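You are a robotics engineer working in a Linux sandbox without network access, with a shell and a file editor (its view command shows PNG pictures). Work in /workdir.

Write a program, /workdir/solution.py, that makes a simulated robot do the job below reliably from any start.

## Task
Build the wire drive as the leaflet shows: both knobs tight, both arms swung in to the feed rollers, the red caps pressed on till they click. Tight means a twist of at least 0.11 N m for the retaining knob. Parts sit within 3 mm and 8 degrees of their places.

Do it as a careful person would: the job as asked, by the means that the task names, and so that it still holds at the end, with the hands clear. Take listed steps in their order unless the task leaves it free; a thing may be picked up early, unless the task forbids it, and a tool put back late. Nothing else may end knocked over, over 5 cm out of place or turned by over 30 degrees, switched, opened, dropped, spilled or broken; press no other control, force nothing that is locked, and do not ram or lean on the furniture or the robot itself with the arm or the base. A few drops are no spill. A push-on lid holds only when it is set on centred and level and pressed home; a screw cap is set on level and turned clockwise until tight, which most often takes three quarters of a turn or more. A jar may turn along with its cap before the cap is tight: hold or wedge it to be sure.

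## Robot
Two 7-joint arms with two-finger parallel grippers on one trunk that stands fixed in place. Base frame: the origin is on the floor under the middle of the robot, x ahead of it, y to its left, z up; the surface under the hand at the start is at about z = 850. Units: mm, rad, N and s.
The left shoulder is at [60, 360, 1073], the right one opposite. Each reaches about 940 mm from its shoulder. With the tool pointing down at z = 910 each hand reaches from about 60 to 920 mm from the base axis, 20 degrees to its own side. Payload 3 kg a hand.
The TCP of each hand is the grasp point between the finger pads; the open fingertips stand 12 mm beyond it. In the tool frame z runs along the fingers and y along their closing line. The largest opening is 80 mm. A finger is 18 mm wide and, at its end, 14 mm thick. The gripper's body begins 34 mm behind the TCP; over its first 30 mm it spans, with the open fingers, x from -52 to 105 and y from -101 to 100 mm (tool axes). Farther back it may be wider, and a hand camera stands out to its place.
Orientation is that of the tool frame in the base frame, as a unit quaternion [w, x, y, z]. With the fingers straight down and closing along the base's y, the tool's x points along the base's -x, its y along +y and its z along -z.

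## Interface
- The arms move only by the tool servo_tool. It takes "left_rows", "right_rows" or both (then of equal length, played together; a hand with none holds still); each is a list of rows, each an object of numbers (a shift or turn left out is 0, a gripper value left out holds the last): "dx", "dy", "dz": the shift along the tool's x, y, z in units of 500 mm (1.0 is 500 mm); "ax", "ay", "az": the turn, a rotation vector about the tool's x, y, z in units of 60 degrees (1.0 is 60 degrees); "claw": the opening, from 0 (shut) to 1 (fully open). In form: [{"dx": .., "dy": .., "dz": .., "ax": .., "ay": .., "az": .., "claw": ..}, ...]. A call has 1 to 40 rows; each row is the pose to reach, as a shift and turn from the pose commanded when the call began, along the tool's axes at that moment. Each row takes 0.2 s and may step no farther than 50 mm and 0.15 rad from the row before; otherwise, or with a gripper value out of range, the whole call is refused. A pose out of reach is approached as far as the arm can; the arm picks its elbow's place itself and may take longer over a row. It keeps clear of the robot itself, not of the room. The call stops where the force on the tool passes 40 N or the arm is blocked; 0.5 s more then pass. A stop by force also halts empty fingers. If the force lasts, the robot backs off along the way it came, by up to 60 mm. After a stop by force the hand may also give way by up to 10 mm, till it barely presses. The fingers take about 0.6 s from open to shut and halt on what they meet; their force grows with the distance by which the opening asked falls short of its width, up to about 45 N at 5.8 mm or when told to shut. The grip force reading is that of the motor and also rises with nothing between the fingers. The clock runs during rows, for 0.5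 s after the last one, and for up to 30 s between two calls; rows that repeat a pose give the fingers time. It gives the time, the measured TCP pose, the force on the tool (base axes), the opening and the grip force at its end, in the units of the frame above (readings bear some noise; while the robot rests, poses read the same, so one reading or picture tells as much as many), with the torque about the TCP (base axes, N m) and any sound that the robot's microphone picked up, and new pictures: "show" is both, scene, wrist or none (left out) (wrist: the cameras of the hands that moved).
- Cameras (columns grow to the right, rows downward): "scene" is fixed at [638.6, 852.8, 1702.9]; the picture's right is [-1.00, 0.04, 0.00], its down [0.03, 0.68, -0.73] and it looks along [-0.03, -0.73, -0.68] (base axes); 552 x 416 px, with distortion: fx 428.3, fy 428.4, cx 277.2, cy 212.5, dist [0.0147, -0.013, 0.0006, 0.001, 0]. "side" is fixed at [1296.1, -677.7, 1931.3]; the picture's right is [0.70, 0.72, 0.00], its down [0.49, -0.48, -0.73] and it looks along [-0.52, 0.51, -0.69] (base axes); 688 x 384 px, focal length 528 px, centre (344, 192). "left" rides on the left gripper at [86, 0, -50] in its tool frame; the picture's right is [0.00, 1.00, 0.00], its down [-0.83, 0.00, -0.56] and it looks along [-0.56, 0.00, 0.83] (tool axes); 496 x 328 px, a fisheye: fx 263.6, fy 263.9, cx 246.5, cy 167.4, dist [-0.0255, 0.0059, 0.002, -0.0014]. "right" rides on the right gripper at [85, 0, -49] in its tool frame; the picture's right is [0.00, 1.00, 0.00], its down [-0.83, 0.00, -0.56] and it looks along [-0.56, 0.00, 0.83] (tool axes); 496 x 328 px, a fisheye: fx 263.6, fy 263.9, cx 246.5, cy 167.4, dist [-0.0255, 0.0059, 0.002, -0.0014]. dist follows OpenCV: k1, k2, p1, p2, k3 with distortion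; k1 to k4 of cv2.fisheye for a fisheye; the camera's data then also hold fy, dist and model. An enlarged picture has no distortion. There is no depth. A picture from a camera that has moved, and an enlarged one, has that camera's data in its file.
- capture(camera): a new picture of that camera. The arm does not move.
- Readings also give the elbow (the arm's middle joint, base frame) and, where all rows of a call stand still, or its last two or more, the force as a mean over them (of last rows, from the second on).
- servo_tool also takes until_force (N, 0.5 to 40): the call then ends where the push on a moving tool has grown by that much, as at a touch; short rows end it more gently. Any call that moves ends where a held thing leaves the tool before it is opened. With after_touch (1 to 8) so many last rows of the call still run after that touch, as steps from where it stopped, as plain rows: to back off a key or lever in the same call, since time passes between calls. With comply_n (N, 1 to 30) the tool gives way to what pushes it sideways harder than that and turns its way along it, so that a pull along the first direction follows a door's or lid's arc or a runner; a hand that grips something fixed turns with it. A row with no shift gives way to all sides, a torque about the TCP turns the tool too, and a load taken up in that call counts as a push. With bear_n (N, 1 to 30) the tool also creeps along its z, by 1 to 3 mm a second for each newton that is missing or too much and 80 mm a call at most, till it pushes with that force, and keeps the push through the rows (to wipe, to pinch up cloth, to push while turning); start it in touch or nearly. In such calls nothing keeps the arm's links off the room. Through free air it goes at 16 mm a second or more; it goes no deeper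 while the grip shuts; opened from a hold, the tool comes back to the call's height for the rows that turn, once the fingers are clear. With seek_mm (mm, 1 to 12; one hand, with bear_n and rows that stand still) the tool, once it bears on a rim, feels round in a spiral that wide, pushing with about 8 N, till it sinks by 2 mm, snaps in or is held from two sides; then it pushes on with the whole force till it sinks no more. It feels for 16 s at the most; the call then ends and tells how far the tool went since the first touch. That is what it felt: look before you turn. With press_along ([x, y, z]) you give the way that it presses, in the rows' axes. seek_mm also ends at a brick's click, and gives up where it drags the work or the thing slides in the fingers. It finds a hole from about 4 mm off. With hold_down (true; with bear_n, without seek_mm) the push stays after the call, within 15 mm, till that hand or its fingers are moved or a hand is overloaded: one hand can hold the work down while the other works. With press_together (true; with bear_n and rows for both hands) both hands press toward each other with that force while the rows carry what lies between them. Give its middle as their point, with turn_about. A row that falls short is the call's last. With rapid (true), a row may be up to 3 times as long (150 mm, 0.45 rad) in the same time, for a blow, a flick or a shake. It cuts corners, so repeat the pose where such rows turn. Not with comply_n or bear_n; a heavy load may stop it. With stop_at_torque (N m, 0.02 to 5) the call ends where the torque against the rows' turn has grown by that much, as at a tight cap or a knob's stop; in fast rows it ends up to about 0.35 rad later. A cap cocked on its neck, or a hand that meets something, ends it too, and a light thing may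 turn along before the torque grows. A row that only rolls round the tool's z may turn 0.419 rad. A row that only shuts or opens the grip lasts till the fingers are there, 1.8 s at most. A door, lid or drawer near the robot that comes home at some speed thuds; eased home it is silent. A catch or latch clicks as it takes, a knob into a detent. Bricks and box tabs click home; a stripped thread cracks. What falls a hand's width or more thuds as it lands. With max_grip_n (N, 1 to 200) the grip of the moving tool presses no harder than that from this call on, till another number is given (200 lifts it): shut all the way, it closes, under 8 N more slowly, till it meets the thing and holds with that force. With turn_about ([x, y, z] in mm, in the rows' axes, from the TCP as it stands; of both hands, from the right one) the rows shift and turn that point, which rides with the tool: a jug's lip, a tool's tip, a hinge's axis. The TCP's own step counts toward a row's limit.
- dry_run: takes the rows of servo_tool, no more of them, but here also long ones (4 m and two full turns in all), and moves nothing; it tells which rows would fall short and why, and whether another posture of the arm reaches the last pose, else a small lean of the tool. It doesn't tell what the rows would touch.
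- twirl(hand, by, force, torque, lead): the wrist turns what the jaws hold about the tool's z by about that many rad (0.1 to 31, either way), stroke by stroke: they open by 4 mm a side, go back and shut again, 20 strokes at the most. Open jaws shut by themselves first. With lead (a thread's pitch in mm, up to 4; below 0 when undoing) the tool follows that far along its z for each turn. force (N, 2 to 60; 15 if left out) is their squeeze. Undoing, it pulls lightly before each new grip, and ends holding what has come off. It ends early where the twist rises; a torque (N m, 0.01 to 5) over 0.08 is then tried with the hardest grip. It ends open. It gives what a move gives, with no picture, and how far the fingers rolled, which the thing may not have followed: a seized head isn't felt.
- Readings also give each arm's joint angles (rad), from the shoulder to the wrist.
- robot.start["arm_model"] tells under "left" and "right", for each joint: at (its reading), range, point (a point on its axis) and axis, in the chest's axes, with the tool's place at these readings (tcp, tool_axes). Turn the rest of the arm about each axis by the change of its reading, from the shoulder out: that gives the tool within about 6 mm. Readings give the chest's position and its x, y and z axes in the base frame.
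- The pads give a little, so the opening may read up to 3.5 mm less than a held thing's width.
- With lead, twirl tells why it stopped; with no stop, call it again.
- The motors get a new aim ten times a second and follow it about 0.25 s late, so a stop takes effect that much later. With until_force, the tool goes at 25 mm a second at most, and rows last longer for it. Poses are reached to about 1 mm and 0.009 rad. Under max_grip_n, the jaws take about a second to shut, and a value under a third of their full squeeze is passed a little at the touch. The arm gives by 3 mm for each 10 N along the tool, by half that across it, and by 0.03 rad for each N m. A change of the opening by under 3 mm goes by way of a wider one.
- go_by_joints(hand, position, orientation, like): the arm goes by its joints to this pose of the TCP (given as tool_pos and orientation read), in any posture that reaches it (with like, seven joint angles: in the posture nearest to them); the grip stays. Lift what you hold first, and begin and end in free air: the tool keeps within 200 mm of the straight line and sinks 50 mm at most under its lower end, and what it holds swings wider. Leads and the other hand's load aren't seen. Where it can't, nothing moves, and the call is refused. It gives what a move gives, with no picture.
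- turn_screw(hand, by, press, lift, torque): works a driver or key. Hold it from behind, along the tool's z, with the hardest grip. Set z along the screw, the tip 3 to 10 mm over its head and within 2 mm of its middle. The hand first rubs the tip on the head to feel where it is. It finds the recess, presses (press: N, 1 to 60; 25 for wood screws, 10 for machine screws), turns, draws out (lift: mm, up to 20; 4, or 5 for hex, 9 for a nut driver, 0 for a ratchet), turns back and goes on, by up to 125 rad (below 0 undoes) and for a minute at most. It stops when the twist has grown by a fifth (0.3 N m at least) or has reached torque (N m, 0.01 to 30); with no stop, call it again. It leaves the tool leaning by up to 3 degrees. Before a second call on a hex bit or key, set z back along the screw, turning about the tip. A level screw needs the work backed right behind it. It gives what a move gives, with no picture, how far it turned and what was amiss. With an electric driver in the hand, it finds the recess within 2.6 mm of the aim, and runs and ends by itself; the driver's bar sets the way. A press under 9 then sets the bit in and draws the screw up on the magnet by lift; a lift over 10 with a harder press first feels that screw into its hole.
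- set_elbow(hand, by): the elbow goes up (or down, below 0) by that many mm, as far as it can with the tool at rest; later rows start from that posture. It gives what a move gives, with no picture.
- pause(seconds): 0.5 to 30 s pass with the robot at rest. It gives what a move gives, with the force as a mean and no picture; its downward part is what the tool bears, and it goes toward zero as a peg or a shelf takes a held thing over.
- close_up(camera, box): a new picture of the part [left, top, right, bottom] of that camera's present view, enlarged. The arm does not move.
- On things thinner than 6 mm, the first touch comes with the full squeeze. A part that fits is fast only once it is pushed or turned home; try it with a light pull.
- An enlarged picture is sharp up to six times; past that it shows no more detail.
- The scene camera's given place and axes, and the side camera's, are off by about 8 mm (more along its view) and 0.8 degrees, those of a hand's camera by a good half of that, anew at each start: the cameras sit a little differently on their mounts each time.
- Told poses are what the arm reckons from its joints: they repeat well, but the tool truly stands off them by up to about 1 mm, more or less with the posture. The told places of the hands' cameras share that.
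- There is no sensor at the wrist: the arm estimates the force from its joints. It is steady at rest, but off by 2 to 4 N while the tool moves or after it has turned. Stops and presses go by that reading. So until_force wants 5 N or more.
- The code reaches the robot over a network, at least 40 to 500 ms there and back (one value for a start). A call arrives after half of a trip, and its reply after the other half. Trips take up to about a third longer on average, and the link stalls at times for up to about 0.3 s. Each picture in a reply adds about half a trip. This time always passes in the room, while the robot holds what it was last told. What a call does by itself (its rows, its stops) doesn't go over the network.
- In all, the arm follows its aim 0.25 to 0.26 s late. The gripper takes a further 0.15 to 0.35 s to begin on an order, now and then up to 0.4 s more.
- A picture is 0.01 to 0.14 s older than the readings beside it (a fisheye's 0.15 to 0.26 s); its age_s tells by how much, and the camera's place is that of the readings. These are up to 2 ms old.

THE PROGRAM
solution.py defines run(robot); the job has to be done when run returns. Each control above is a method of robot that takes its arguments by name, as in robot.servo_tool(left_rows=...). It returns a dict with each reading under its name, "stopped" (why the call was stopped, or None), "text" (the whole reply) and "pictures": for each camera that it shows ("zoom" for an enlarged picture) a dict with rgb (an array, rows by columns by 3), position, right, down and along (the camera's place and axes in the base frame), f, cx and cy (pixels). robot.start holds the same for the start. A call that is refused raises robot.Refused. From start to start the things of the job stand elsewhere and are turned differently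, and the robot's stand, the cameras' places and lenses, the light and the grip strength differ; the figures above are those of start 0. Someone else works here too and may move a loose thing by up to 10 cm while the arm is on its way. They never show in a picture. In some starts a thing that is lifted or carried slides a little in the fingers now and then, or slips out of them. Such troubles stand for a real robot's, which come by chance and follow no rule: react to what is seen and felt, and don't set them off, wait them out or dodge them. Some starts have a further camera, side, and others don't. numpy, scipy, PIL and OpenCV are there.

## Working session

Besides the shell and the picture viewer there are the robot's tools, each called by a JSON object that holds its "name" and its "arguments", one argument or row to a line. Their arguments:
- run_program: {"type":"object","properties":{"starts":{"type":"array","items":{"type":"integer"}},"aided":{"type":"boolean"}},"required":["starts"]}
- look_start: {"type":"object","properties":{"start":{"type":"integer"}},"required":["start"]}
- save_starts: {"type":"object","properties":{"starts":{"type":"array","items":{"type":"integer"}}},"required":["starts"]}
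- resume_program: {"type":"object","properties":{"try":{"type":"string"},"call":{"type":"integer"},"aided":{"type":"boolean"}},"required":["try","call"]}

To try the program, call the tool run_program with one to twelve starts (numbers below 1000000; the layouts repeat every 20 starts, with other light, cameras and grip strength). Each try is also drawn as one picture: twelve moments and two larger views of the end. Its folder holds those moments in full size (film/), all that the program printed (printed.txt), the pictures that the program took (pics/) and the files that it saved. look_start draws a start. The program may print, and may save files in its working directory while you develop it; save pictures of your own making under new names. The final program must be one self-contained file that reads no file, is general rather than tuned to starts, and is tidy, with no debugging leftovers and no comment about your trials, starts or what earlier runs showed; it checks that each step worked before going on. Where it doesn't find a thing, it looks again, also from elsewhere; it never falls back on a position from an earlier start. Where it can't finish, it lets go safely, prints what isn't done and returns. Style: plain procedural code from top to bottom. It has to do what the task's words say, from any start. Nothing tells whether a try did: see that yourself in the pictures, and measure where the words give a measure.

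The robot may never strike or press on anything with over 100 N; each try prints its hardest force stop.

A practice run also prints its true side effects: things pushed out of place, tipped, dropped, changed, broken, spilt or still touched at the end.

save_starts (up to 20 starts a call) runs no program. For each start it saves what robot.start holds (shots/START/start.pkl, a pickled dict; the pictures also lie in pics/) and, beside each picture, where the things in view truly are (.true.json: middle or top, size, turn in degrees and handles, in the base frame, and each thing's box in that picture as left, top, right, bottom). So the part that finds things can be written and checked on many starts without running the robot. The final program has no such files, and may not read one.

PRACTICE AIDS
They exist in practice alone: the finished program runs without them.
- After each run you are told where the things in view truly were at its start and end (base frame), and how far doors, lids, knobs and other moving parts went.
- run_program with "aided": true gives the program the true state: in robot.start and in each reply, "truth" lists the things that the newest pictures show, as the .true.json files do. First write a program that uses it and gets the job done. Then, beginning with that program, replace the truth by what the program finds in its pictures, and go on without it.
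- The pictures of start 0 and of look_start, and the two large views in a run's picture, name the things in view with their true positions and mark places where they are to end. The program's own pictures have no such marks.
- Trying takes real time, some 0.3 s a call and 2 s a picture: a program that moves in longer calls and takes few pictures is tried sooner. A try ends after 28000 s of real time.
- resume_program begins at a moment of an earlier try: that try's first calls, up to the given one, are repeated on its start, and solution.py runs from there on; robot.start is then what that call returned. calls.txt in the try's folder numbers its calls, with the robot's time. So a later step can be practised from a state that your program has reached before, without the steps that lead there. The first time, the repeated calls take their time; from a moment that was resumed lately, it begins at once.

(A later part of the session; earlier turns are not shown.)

{"name": "run_program", "arguments": {
  "starts": [227,228,229,230,231,232,233,234,235]
}}

```text
start 227: the program ran to its end; ended at 1683 s after 714 calls; force stops 0; side effects: none; picture: runs/035_start227/film.png
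truly, at the start (base frame, mm): middle wire guide middle [577.0, -308.0, 881.0], turned 34.0 degrees; inlet wire guide middle [447.0, 432.0, 869.0], turned -135.0 degrees; drive pinion middle [659.0, 185.0, 860.0], turned -29.0 degrees; gear wheel middle [679.0, 415.0, 865.0], turned -57.0 degrees; feed roller middle [525.0, -260.0, 872.0], turned -77.0 degrees; pressure arm middle [706.0, 303.0, 878.0], turned 169.0 degrees; gear wheel middle [529.0, 288.0, 871.0], turned 128.0 degrees; feed roller middle [512.0, -330.0, 867.0], turned 126.0 degrees; pressure arm middle [713.0, -309.0, 878.0], turned 133.0 degrees; retaining knob middle [720.0, -171.0, 859.0], turned 158.0 degrees; pivot cap middle [511.0, 186.0, 858.0], turned 112.0 degrees; retaining knob middle [642.0, -299.0, 875.0], turned 80.0 degrees; pivot cap middle [678.0, -379.0, 874.0], turned -133.0 degrees; gear board middle [615.0, 309.0, 858.0], turned -94.0 degrees; wire drive housing middle [625.0, 10.0, 890.0], turned -90.0 degrees; roller board middle [650.0, -321.0, 858.0], turned -91.0 degrees
truly, at the end (base frame, mm): middle wire guide middle [611.0, 16.0, 915.0], turned 90.0 degrees; inlet wire guide middle [611.0, 95.0, 915.0], turned -90.0 degrees; drive pinion middle [575.0, 16.0, 910.0], turned 27.0 degrees; gear wheel middle [592.0, -20.0, 905.0], turned -49.0 degrees; feed roller middle [592.0, 52.0, 916.0], turned 21.0 degrees; pressure arm middle [640.0, 72.0, 912.0], turned -118.0 degrees; gear wheel middle [593.0, 53.0, 905.0], turned 95.0 degrees; feed roller middle [592.0, -19.0, 916.0], turned -126.0 degrees; pressure arm middle [639.0, -39.0, 912.0], turned 118.0 degrees; retaining knob middle [593.0, 53.0, 931.0], turned -177.0 degrees; pivot cap middle [654.0, 98.0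, 931.0], turned 140.0 degrees; retaining knob middle [592.0, -19.0, 931.0], turned 117.0 degrees; pivot cap middle [653.0, -66.0, 931.0], turned -112.0 degrees; emergency stop knob middle [390.0, 634.0, 932.0], slid to 0.0 (shut 0.0, open 7.0); axis far button middle [335.0, 712.0, 910.0], slid to -0.0 (shut 0.0, open 4.0); axis home button middle [335.0, 762.0, 910.0], slid to -0.0 (shut 0.0, open 4.0)
truly, parts that move: emergency stop knob slides from 0 (shut) to 7 (open) mm: 0 at the start, 0 to 0 on the way, 0 at the end; axis far button slides from 0 (shut) to 4 (open) mm: -0 at the start, -0 to -0 on the way, -0 at the end; axis home button slides from 0 (shut) to 4 (open) mm: -0 at the start, -0 to -0 on the way, -0 at the end; axis carriage slides from 0 (shut) to 1300 (open) mm: 0 at the start, 0 to 0 on the way, 0 at the end
The wire drive is built.

start 228: the program ran to its end; ended at 1634 s after 667 calls; force stops 0; side effects: none; picture: runs/035_start228/film.png
truly, at the start (base frame, mm): middle wire guide middle [713.0, -112.0, 865.0], turned -21.0 degrees; inlet wire guide middle [588.0, 385.0, 881.0], turned -176.0 degrees; drive pinion middle [578.0, 230.0, 860.0], turned -59.0 degrees; gear wheel middle [650.0, 250.0, 868.0], turned -38.0 degrees; feed roller middle [643.0, -352.0, 867.0], turned 7.0 degrees; pressure arm middle [669.0, 371.0, 878.0], turned 61.0 degrees; gear wheel middle [720.0, 277.0, 871.0], turned 11.0 degrees; feed roller middle [577.0, -146.0, 872.0], turned 16.0 degrees; pressure arm middle [758.0, -210.0, 878.0], turned 167.0 degrees; retaining knob middle [535.0, -362.0, 864.0], turned 160.0 degrees; pivot cap middle [688.0, 483.0, 858.0], turned 115.0 degrees; retaining knob middle [722.0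, -362.0, 859.0], turned 81.0 degrees; pivot cap middle [549.0, -295.0, 874.0], turned -21.0 degrees; wire drive housing middle [675.0, 60.0, 890.0], turned -90.0 degrees; gear board middle [703.0, 356.0, 858.0], turned -89.0 degrees; roller board middle [675.0, -245.0, 858.0], turned -90.0 degrees
truly, at the end (base frame, mm): middle wire guide middle [662.0, 67.0, 915.0], turned 90.0 degrees; inlet wire guide middle [661.0, 146.0, 915.0], turned -90.0 degrees; drive pinion middle [625.0, 67.0, 910.0], turned -13.0 degrees; gear wheel middle [642.0, 31.0, 905.0], turned -61.0 degrees; feed roller middle [643.0, 31.0, 916.0], turned 24.0 degrees; pressure arm middle [689.0, 123.0, 912.0], turned -118.0 degrees; gear wheel middle [642.0, 103.0, 905.0], turned -20.0 degrees; feed roller middle [642.0, 103.0, 916.0], turned 37.0 degrees; pressure arm middle [690.0, 11.0, 912.0], turned 118.0 degrees; retaining knob middle [642.0, 31.0, 931.0], turned -175.0 degrees; pivot cap middle [704.0, -15.0, 931.0], turned 72.0 degrees; retaining knob middle [642.0, 103.0, 931.0], turned 170.0 degrees; pivot cap middle [703.0, 149.0, 931.0], turned 152.0 degrees; emergency stop knob middle [440.0, 684.0, 932.0], slid to 0.0 (shut 0.0, open 7.0)
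truly, parts that move: emergency stop knob slides from 0 (shut) to 7 (open) mm: 0 at the start, 0 to 0 on the way, 0 at the end; axis carriage slides from 0 (shut) to 1300 (open) mm: 0 at the start, 0 to 0 on the way, 0 at the end
inlet guide: the inlet guide is no longer where it was
The wire drive is built.

start 229: the program ran to its end; ended at 1457 s after 690 calls; force stops 0; side effects: none; picture: runs/035_start229/film.png
truly, at the start (base frame, mm): middle wire guide middle [638.0, -483.0, 863.0], turned -178.0 degrees; inlet wire guide middle [554.0, 284.0, 881.0], turned -153.0 degrees; drive pinion middle [721.0, 350.0, 876.0], turned -135.0 degrees; gear wheel middle [530.0, 344.0, 864.0], turned 94.0 degrees; feed roller middle [673.0, -361.0, 872.0], turned 41.0 degrees; pressure arm middle [618.0, 140.0, 862.0], turned 9.0 degrees; gear wheel middle [623.0, 338.0, 871.0], turned 59.0 degrees; feed roller middle [551.0, -107.0, 856.0], turned -63.0 degrees; pressure arm middle [726.0, -275.0, 878.0], turned 74.0 degrees; retaining knob middle [610.0, -207.0, 859.0], turned 111.0 degrees; pivot cap middle [759.0, 248.0, 874.0], turned 165.0 degrees; retaining knob middle [535.0, -461.0, 859.0], turned -169.0 degrees; pivot cap middle [498.0, -400.0, 858.0], turned 63.0 degrees; gear board middle [675.0, 265.0, 858.0], turned -90.0 degrees; wire drive housing middle [675.0, -40.0, 890.0], turned -90.0 degrees; roller board middle [675.0, -345.0, 858.0], turned -90.0 degrees
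truly, at the end (base frame, mm): middle wire guide middle [662.0, -33.0, 915.0], turned 90.0 degrees; inlet wire guide middle [661.0, 46.0, 915.0], turned -90.0 degrees; drive pinion middle [625.0, -33.0, 910.0], turned -129.0 degrees; gear wheel middle [643.0, -69.0, 905.0], turned 30.0 degrees; feed roller middle [643.0, -69.0, 916.0], turned 20.0 degrees; pressure arm middle [689.0, 23.0, 912.0], turned -118.0 degrees; gear wheel middle [643.0, 3.0, 905.0], turned 22.0 degrees; feed roller middle [642.0, 3.0, 916.0], turned -130.0 degrees; pressure arm middle [690.0, -89.0, 912.0], turned 118.0 degrees; retaining knob middle [642.0, 3.0, 931.0], turned -171.0 degrees; pivot cap middle [703.0, 49.0, 931.0], turned 158.0 degrees; retaining knob middle [643.0, -69.0, 931.0], turned -64.0 degrees; pivot cap middle [704.0, -115.0, 931.0], turned -34.0 degrees; emergency stop knob middle [440.0, 584.0, 932.0], slid to 0.0 (shut 0.0, open 7.0); axis far button middle [385.0, 662.0, 910.0], slid to -0.0 (shut 0.0, open 4.0); axis home button middle [385.0, 712.0, 910.0], slid to -0.0 (shut 0.0, open 4.0)
truly, parts that move: emergency stop knob slides from 0 (shut) to 7 (open) mm: 0 at the start, 0 to 0 on the way, 0 at the end; axis far button slides from 0 (shut) to 4 (open) mm: -0 at the start, -0 to -0 on the way, -0 at the end; axis home button slides from 0 (shut) to 4 (open) mm: -0 at the start, -0 to -0 on the way, -0 at the end; axis carriage slides from 0 (shut) to 1300 (open) mm: 0 at the start, 0 to 0 on the way, 0 at the end
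middle guide: the middle guide is no longer where it was
The wire drive is built.

start 230: the program ran to its end; ended at 1409 s after 680 calls; force stops 0; side effects: none; picture: runs/035_start230/film.png
truly, at the start (base frame, mm): middle wire guide middle [631.0, -374.0, 881.0], turned 106.0 degrees; inlet wire guide middle [660.0, 268.0, 881.0], turned -13.0 degrees; drive pinion middle [597.0, 147.0, 870.0], turned -161.0 degrees; gear wheel middle [536.0, 337.0, 871.0], turned -34.0 degrees; feed roller middle [553.0, -93.0, 856.0], turned -71.0 degrees; pressure arm middle [707.0, 322.0, 878.0], turned -79.0 degrees; gear wheel middle [633.0, 387.0, 863.0], turned 24.0 degrees; feed roller middle [655.0, -468.0, 864.0], turned 111.0 degrees; pressure arm middle [750.0, -351.0, 878.0], turned -18.0 degrees; retaining knob middle [700.0, -269.0, 875.0], turned -110.0 degrees; pivot cap middle [665.0, 190.0, 874.0], turned -27.0 degrees; retaining knob middle [584.0, -409.0, 875.0], turned -95.0 degrees; pivot cap middle [760.0, -223.0, 858.0], turned -174.0 degrees; gear board middle [631.0, 267.0, 858.0], turned -79.0 degrees; wire drive housing middle [675.0, -40.0, 890.0], turned -90.0 degrees; roller board middle [684.0, -352.0, 858.0], turned -95.0 degrees
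truly, at the end (base frame, mm): middle wire guide middle [662.0, -33.0, 915.0], turned 90.0 degrees; inlet wire guide middle [662.0, 46.0, 915.0], turned -90.0 degrees; drive pinion middle [625.0, -33.0, 910.0], turned 69.0 degrees; gear wheel middle [643.0, 3.0, 905.0], turned -72.0 degrees; feed roller middle [643.0, 3.0, 916.0], turned -139.0 degrees; pressure arm middle [690.0, 22.0, 912.0], turned -117.0 degrees; gear wheel middle [643.0, -69.0, 905.0], turned -144.0 degrees; feed roller middle [643.0, -69.0, 916.0], turned 120.0 degrees; pressure arm middle [690.0, -89.0, 912.0], turned 117.0 degrees; retaining knob middle [643.0, -69.0, 931.0], turned -87.0 degrees; pivot cap middle [704.0, 49.0, 931.0], turned -16.0 degrees; retaining knob middle [643.0, 3.0, 931.0], turned -49.0 degrees; pivot cap middle [704.0, -115.0, 931.0], turned 65.0 degrees; emergency stop knob middle [440.0, 583.0, 932.0], slid to 0.0 (shut 0.0, open 7.0); axis far button middle [385.0, 662.0, 910.0], slid to -0.0 (shut 0.0, open 4.0); axis home button middle [385.0, 712.0, 910.0], slid to -0.0 (shut 0.0, open 4.0)
truly, parts that move: axis carriage slides from 0 (shut) to 1300 (open) mm: 0 at the start, 0 to 0 on the way, 0 at the end; emergency stop knob slides from 0 (shut) to 7 (open) mm: 0 at the start, 0 to 0 on the way, 0 at the end; axis far button slides from 0 (shut) to 4 (open) mm: -0 at the start, -0 to -0 on the way, -0 at the end; axis home button slides from 0 (shut) to 4 (open) mm: -0 at the start, -0 to -0 on the way, -0 at the end
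first roller: stopped in row 7 (left hand): the held thing left the tool; the commanded pose is now the measured one
The wire drive is built.

start 231: the program ran to its end; ended at 1378 s after 694 calls; force stops 0; side effects: none; picture: runs/035_start231/film.png
truly, at the start (base frame, mm): middle wire guide middle [772.0, -531.0, 858.0], turned 146.0 degrees; inlet wire guide middle [655.0, 84.0, 863.0], turned 167.0 degrees; drive pinion middle [610.0, 94.0, 860.0], turned 126.0 degrees; gear wheel middle [700.0, 339.0, 855.0], turned 39.0 degrees; feed roller middle [553.0, -381.0, 872.0], turned -174.0 degrees; pressure arm middle [670.0, 188.0, 878.0], turned -174.0 degrees; gear wheel middle [555.0, 15.0, 855.0], turned 83.0 degrees; feed roller middle [705.0, -458.0, 872.0], turned 80.0 degrees; pressure arm middle [736.0, -276.0, 870.0], turned 24.0 degrees; retaining knob middle [544.0, -223.0, 859.0], turned 12.0 degrees; pivot cap middle [671.0, 239.0, 874.0], turned 119.0 degrees; retaining knob middle [520.0, -472.0, 864.0], turned 95.0 degrees; pivot cap middle [664.0, -343.0, 874.0], turned -72.0 degrees; roller board middle [675.0, -395.0, 858.0], turned -90.0 degrees; gear board middle [681.0, 217.0, 858.0], turned -93.0 degrees; steel test strip middle [630.0, -640.0, 853.0], turned -87.0 degrees
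truly, at the end (base frame, mm): middle wire guide middle [662.0, -83.0, 915.0], turned 90.0 degrees; inlet wire guide middle [662.0, -4.0, 915.0], turned -91.0 degrees; drive pinion middle [626.0, -83.0, 910.0], turned 41.0 degrees; gear wheel middle [643.0, -119.0, 905.0], turned 39.0 degrees; feed roller middle [643.0, -47.0, 916.0], turned 157.0 degrees; pressure arm middle [691.0, -27.0, 912.0], turned -118.0 degrees; gear wheel middle [643.0, -47.0, 905.0], turned 7.0 degrees; feed roller middle [643.0, -119.0, 916.0], turned 65.0 degrees; pressure arm middle [691.0, -138.0, 912.0], turned 117.0 degrees; retaining knob middle [643.0, -47.0, 931.0], turned 26.0 degrees; pivot cap middle [704.0, -1.0, 931.0], turned 129.0 degrees; retaining knob middle [643.0, -119.0, 931.0], turned -2.0 degrees; pivot cap middle [704.0, -165.0, 931.0], turned -58.0 degrees; emergency stop knob middle [440.0, 534.0, 932.0], slid to 0.0 (shut 0.0, open 7.0); axis far button middle [385.0, 612.0, 910.0], slid to -0.0 (shut 0.0, open 4.0)
truly, parts that move: emergency stop knob slides from 0 (shut) to 7 (open) mm: 0 at the start, 0 to 0 on the way, 0 at the end; axis far button slides from 0 (shut) to 4 (open) mm: -0 at the start, -0 to -0 on the way, -0 at the end; axis carriage slides from 0 (shut) to 1300 (open) mm: 0 at the start, 0 to 0 on the way, 0 at the end
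The wire drive is built.

start 232: the program ran to its end; ended at 1599 s after 694 calls; force stops 0; side effects: none; picture: runs/035_start232/film.png
truly, at the start (base frame, mm): middle wire guide middle [640.0, -326.0, 858.0], turned 22.0 degrees; inlet wire guide middle [644.0, 308.0, 868.0], turned 101.0 degrees; drive pinion middle [712.0, 290.0, 860.0], turned -86.0 degrees; gear wheel middle [705.0, 537.0, 855.0], turned 100.0 degrees; feed roller middle [560.0, -89.0, 868.0], turned 138.0 degrees; pressure arm middle [673.0, 414.0, 878.0], turned 75.0 degrees; gear wheel middle [580.0, 523.0, 866.0], turned 104.0 degrees; feed roller middle [547.0, 53.0, 856.0], turned -138.0 degrees; pressure arm middle [760.0, -177.0, 878.0], turned 80.0 degrees; retaining knob middle [704.0, -50.0, 859.0], turned 144.0 degrees; pivot cap middle [769.0, 317.0, 874.0], turned -54.0 degrees; retaining knob middle [601.0, -175.0, 875.0], turned 25.0 degrees; pivot cap middle [739.0, -249.0, 874.0], turned 59.0 degrees; gear board middle [675.0, 415.0, 858.0], turned -90.0 degrees; roller board middle [675.0, -195.0, 858.0], turned -90.0 degrees; wire drive housing middle [675.0, 110.0, 890.0], turned -90.0 degrees
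truly, at the end (base frame, mm): middle wire guide middle [660.0, 116.0, 915.0], turned 90.0 degrees; inlet wire guide middle [659.0, 196.0, 915.0], turned -90.0 degrees; drive pinion middle [624.0, 116.0, 910.0], turned -56.0 degrees; gear wheel middle [641.0, 80.0, 905.0], turned 108.0 degrees; feed roller middle [641.0, 80.0, 916.0], turned 169.0 degrees; pressure arm middle [687.0, 173.0, 912.0], turned -117.0 degrees; gear wheel middle [641.0, 152.0, 905.0], turned -59.0 degrees; feed roller middle [640.0, 152.0, 916.0], turned 164.0 degrees; pressure arm middle [689.0, 61.0, 912.0], turned 118.0 degrees; retaining knob middle [640.0, 152.0, 931.0], turned 52.0 degrees; pivot cap middle [701.0, 199.0, 931.0], turned -57.0 degrees; retaining knob middle [641.0, 80.0, 931.0], turned 38.0 degrees; pivot cap middle [702.0, 35.0, 931.0], turned 85.0 degrees; emergency stop knob middle [440.0, 733.0, 932.0], slid to 0.0 (shut 0.0, open 7.0); axis far button middle [385.0, 812.0, 910.0], slid to -0.0 (shut 0.0, open 4.0)
truly, parts that move: emergency stop knob slides from 0 (shut) to 7 (open) mm: 0 at the start, 0 to 0 on the way, 0 at the end; axis carriage slides from 0 (shut) to 1300 (open) mm: 0 at the start, 0 to 0 on the way, 0 at the end; axis far button slides from 0 (shut) to 4 (open) mm: -0 at the start, -0 to -0 on the way, -0 at the end
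The wire drive is built.

start 233: the program ran to its end; ended at 1607 s after 747 calls; force stops 0; side effects: none; picture: runs/035_start233/film.png
truly, at the start (base frame, mm): middle wire guide middle [659.0, -232.0, 881.0], turned 58.0 degrees; inlet wire guide middle [570.0, 243.0, 881.0], turned -154.0 degrees; drive pinion middle [483.0, 110.0, 860.0], turned -107.0 degrees; gear wheel middle [669.0, 212.0, 867.0], turned -125.0 degrees; feed roller middle [647.0, -334.0, 872.0], turned -15.0 degrees; pressure arm middle [665.0, 388.0, 878.0], turned 48.0 degrees; gear wheel middle [586.0, 311.0, 871.0], turned -161.0 degrees; feed roller middle [600.0, -151.0, 856.0], turned -5.0 degrees; pressure arm middle [720.0, -423.0, 871.0], turned 125.0 degrees; retaining knob middle [484.0, -65.0, 859.0], turned 6.0 degrees; pivot cap middle [479.0, 412.0, 860.0], turned 174.0 degrees; retaining knob middle [657.0, -446.0, 859.0], turned -80.0 degrees; pivot cap middle [654.0, -148.0, 858.0], turned 116.0 degrees; roller board middle [625.0, -295.0, 858.0], turned -90.0 degrees; gear board middle [598.0, 309.0, 858.0], turned -81.0 degrees; wire drive housing middle [625.0, 10.0, 890.0], turned -90.0 degrees
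truly, at the end (base frame, mm): middle wire guide middle [611.0, 17.0, 915.0], turned 91.0 degrees; inlet wire guide middle [610.0, 96.0, 915.0], turned -90.0 degrees; drive pinion middle [575.0, 17.0, 910.0], turned -69.0 degrees; gear wheel middle [592.0, 53.0, 905.0], turned 70.0 degrees; feed roller middle [592.0, -19.0, 916.0], turned -42.0 degrees; pressure arm middle [639.0, 73.0, 912.0], turned -118.0 degrees; gear wheel middle [592.0, -19.0, 905.0], turned 170.0 degrees; feed roller middle [592.0, 53.0, 916.0], turned 132.0 degrees; pressure arm middle [640.0, -38.0, 912.0], turned 118.0 degrees; retaining knob middle [592.0, 53.0, 931.0], turned 21.0 degrees; pivot cap middle [652.0, 99.0, 931.0], turned -85.0 degrees; retaining knob middle [592.0, -19.0, 931.0], turned 155.0 degrees; pivot cap middle [653.0, -65.0, 931.0], turned 3.0 degrees; emergency stop knob middle [390.0, 633.0, 932.0], slid to 0.0 (shut 0.0, open 7.0); axis far button middle [335.0, 712.0, 910.0], slid to -0.0 (shut 0.0, open 4.0); axis home button middle [335.0, 762.0, 910.0], slid to -0.0 (shut 0.0, open 4.0)
truly, parts that move: emergency stop knob slides from 0 (shut) to 7 (open) mm: 0 at the start, 0 to 0 on the way, 0 at the end; axis far button slides from 0 (shut) to 4 (open) mm: -0 at the start, -0 to -0 on the way, -0 at the end; axis home button slides from 0 (shut) to 4 (open) mm: -0 at the start, -0 to -0 on the way, -0 at the end; axis carriage slides from 0 (shut) to 1300 (open) mm: 0 at the start, 0 to 0 on the way, 0 at the end
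The wire drive is built.

start 234: the program ran to its end; ended at 1304 s after 686 calls; force stops 0; side effects: none; picture: runs/035_start234/film.png
truly, at the start (base frame, mm): middle wire guide middle [534.0, -275.0, 865.0], turned 127.0 degrees; inlet wire guide middle [724.0, 84.0, 865.0], turned -172.0 degrees; drive pinion middle [576.0, 239.0, 876.0], turned 88.0 degrees; gear wheel middle [663.0, 88.0, 855.0], turned -83.0 degrees; feed roller middle [694.0, -267.0, 856.0], turned -54.0 degrees; pressure arm middle [701.0, 344.0, 871.0], turned -84.0 degrees; gear wheel middle [595.0, 321.0, 867.0], turned 2.0 degrees; feed roller middle [699.0, -389.0, 872.0], turned 43.0 degrees; pressure arm middle [760.0, -355.0, 878.0], turned -90.0 degrees; retaining knob middle [611.0, -362.0, 875.0], turned -80.0 degrees; pivot cap middle [634.0, 157.0, 874.0], turned -28.0 degrees; retaining knob middle [640.0, -262.0, 859.0], turned 84.0 degrees; pivot cap middle [699.0, -451.0, 874.0], turned 70.0 degrees; gear board middle [675.0, 215.0, 858.0], turned -90.0 degrees; roller board middle [675.0, -395.0, 858.0], turned -90.0 degrees; wire drive housing middle [675.0, -90.0, 890.0], turned -90.0 degrees
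truly, at the end (base frame, mm): middle wire guide middle [661.0, -84.0, 915.0], turned -90.0 degrees; inlet wire guide middle [661.0, -5.0, 915.0], turned -90.0 degrees; drive pinion middle [625.0, -83.0, 910.0], turned 111.0 degrees; gear wheel middle [642.0, -48.0, 905.0], turned -91.0 degrees; feed roller middle [643.0, -47.0, 916.0], turned 156.0 degrees; pressure arm middle [690.0, -28.0, 912.0], turned -118.0 degrees; gear wheel middle [642.0, -119.0, 905.0], turned 130.0 degrees; feed roller middle [642.0, -119.0, 916.0], turned 17.0 degrees; pressure arm middle [689.0, -139.0, 912.0], turned 117.0 degrees; retaining knob middle [642.0, -119.0, 931.0], turned -58.0 degrees; pivot cap middle [704.0, -2.0, 931.0], turned -9.0 degrees; retaining knob middle [642.0, -47.0, 931.0], turned 133.0 degrees; pivot cap middle [703.0, -166.0, 931.0], turned 97.0 degrees; emergency stop knob middle [440.0, 533.0, 932.0], slid to 0.0 (shut 0.0, open 7.0); axis far button middle [385.0, 612.0, 910.0], slid to -0.0 (shut 0.0, open 4.0); axis home button middle [385.0, 662.0, 910.0], slid to -0.0 (shut 0.0, open 4.0)
truly, parts that move: emergency stop knob slides from 0 (shut) to 7 (open) mm: 0 at the start, 0 to 0 on the way, 0 at the end; axis far button slides from 0 (shut) to 4 (open) mm: -0 at the start, -0 to -0 on the way, -0 at the end; axis home button slides from 0 (shut) to 4 (open) mm: -0 at the start, -0 to -0 on the way, -0 at the end; axis carriage slides from 0 (shut) to 1300 (open) mm: 0 at the start, 0 to 0 on the way, 0 at the end
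The wire drive is built.

start 235: the program ran to its end; ended at 1683 s after 718 calls; force stops 0; side effects: none; picture: runs/035_start235/film.png
truly, at the start (base frame, mm): middle wire guide middle [491.0, -19.0, 865.0], turned -21.0 degrees; inlet wire guide middle [649.0, 225.0, 865.0], turned -117.0 degrees; drive pinion middle [562.0, 349.0, 876.0], turned 169.0 degrees; gear wheel middle [479.0, 407.0, 864.0], turned 143.0 degrees; feed roller middle [596.0, -358.0, 865.0], turned -129.0 degrees; pressure arm middle [649.0, 339.0, 878.0], turned -33.0 degrees; gear wheel middle [604.0, 475.0, 865.0], turned -80.0 degrees; feed roller middle [715.0, -211.0, 872.0], turned 101.0 degrees; pressure arm middle [707.0, -127.0, 864.0], turned -4.0 degrees; retaining knob middle [509.0, -167.0, 875.0], turned 90.0 degrees; pivot cap middle [694.0, 272.0, 874.0], turned -104.0 degrees; retaining knob middle [517.0, -406.0, 859.0], turned 43.0 degrees; pivot cap middle [668.0, -283.0, 874.0], turned 25.0 degrees; roller board middle [625.0, -245.0, 858.0], turned -90.0 degrees; gear board middle [625.0, 365.0, 858.0], turned -90.0 degrees; wire drive housing middle [625.0, 60.0, 890.0], turned -90.0 degrees
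truly, at the end (base frame, mm): middle wire guide middle [611.0, 67.0, 915.0], turned -90.0 degrees; inlet wire guide middle [610.0, 146.0, 915.0], turned -89.0 degrees; drive pinion middle [575.0, 67.0, 910.0], turned 179.0 degrees; gear wheel middle [592.0, 103.0, 905.0], turned -125.0 degrees; feed roller middle [592.0, 31.0, 916.0], turned -94.0 degrees; pressure arm middle [639.0, 123.0, 912.0], turned -117.0 degrees; gear wheel middle [593.0, 31.0, 905.0], turned 120.0 degrees; feed roller middle [592.0, 103.0, 916.0], turned -155.0 degrees; pressure arm middle [640.0, 12.0, 912.0], turned 118.0 degrees; retaining knob middle [592.0, 103.0, 931.0], turned 122.0 degrees; pivot cap middle [653.0, 150.0, 931.0], turned -103.0 degrees; retaining knob middle [592.0, 31.0, 931.0], turned -59.0 degrees; pivot cap middle [654.0, -14.0, 931.0], turned 47.0 degrees; emergency stop knob middle [390.0, 683.0, 932.0], slid to 0.0 (shut 0.0, open 7.0); axis far button middle [335.0, 762.0, 910.0], slid to -0.0 (shut 0.0, open 4.0); axis home button middle [335.0, 812.0, 910.0], slid to -0.0 (shut 0.0, open 4.0)
truly, parts that move: emergency stop knob slides from 0 (shut) to 7 (open) mm: 0 at the start, 0 to 0 on the way, 0 at the end; axis carriage slides from 0 (shut) to 1300 (open) mm: 0 at the start, 0 to 0 on the way, 0 at the end; axis far button slides from 0 (shut) to 4 (open) mm: -0 at the start, -0 to -0 on the way, -0 at the end; axis home button slides from 0 (shut) to 4 (open) mm: -0 at the start, -0 to -0 on the way, -0 at the end
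first gear: stopped in row 7 (left hand): the held thing left the tool; the commanded pose is now the measured one
first arm: stopped in row 7 (left hand): the held thing left the tool; the commanded pose is now the measured one
The wire drive is built.
```

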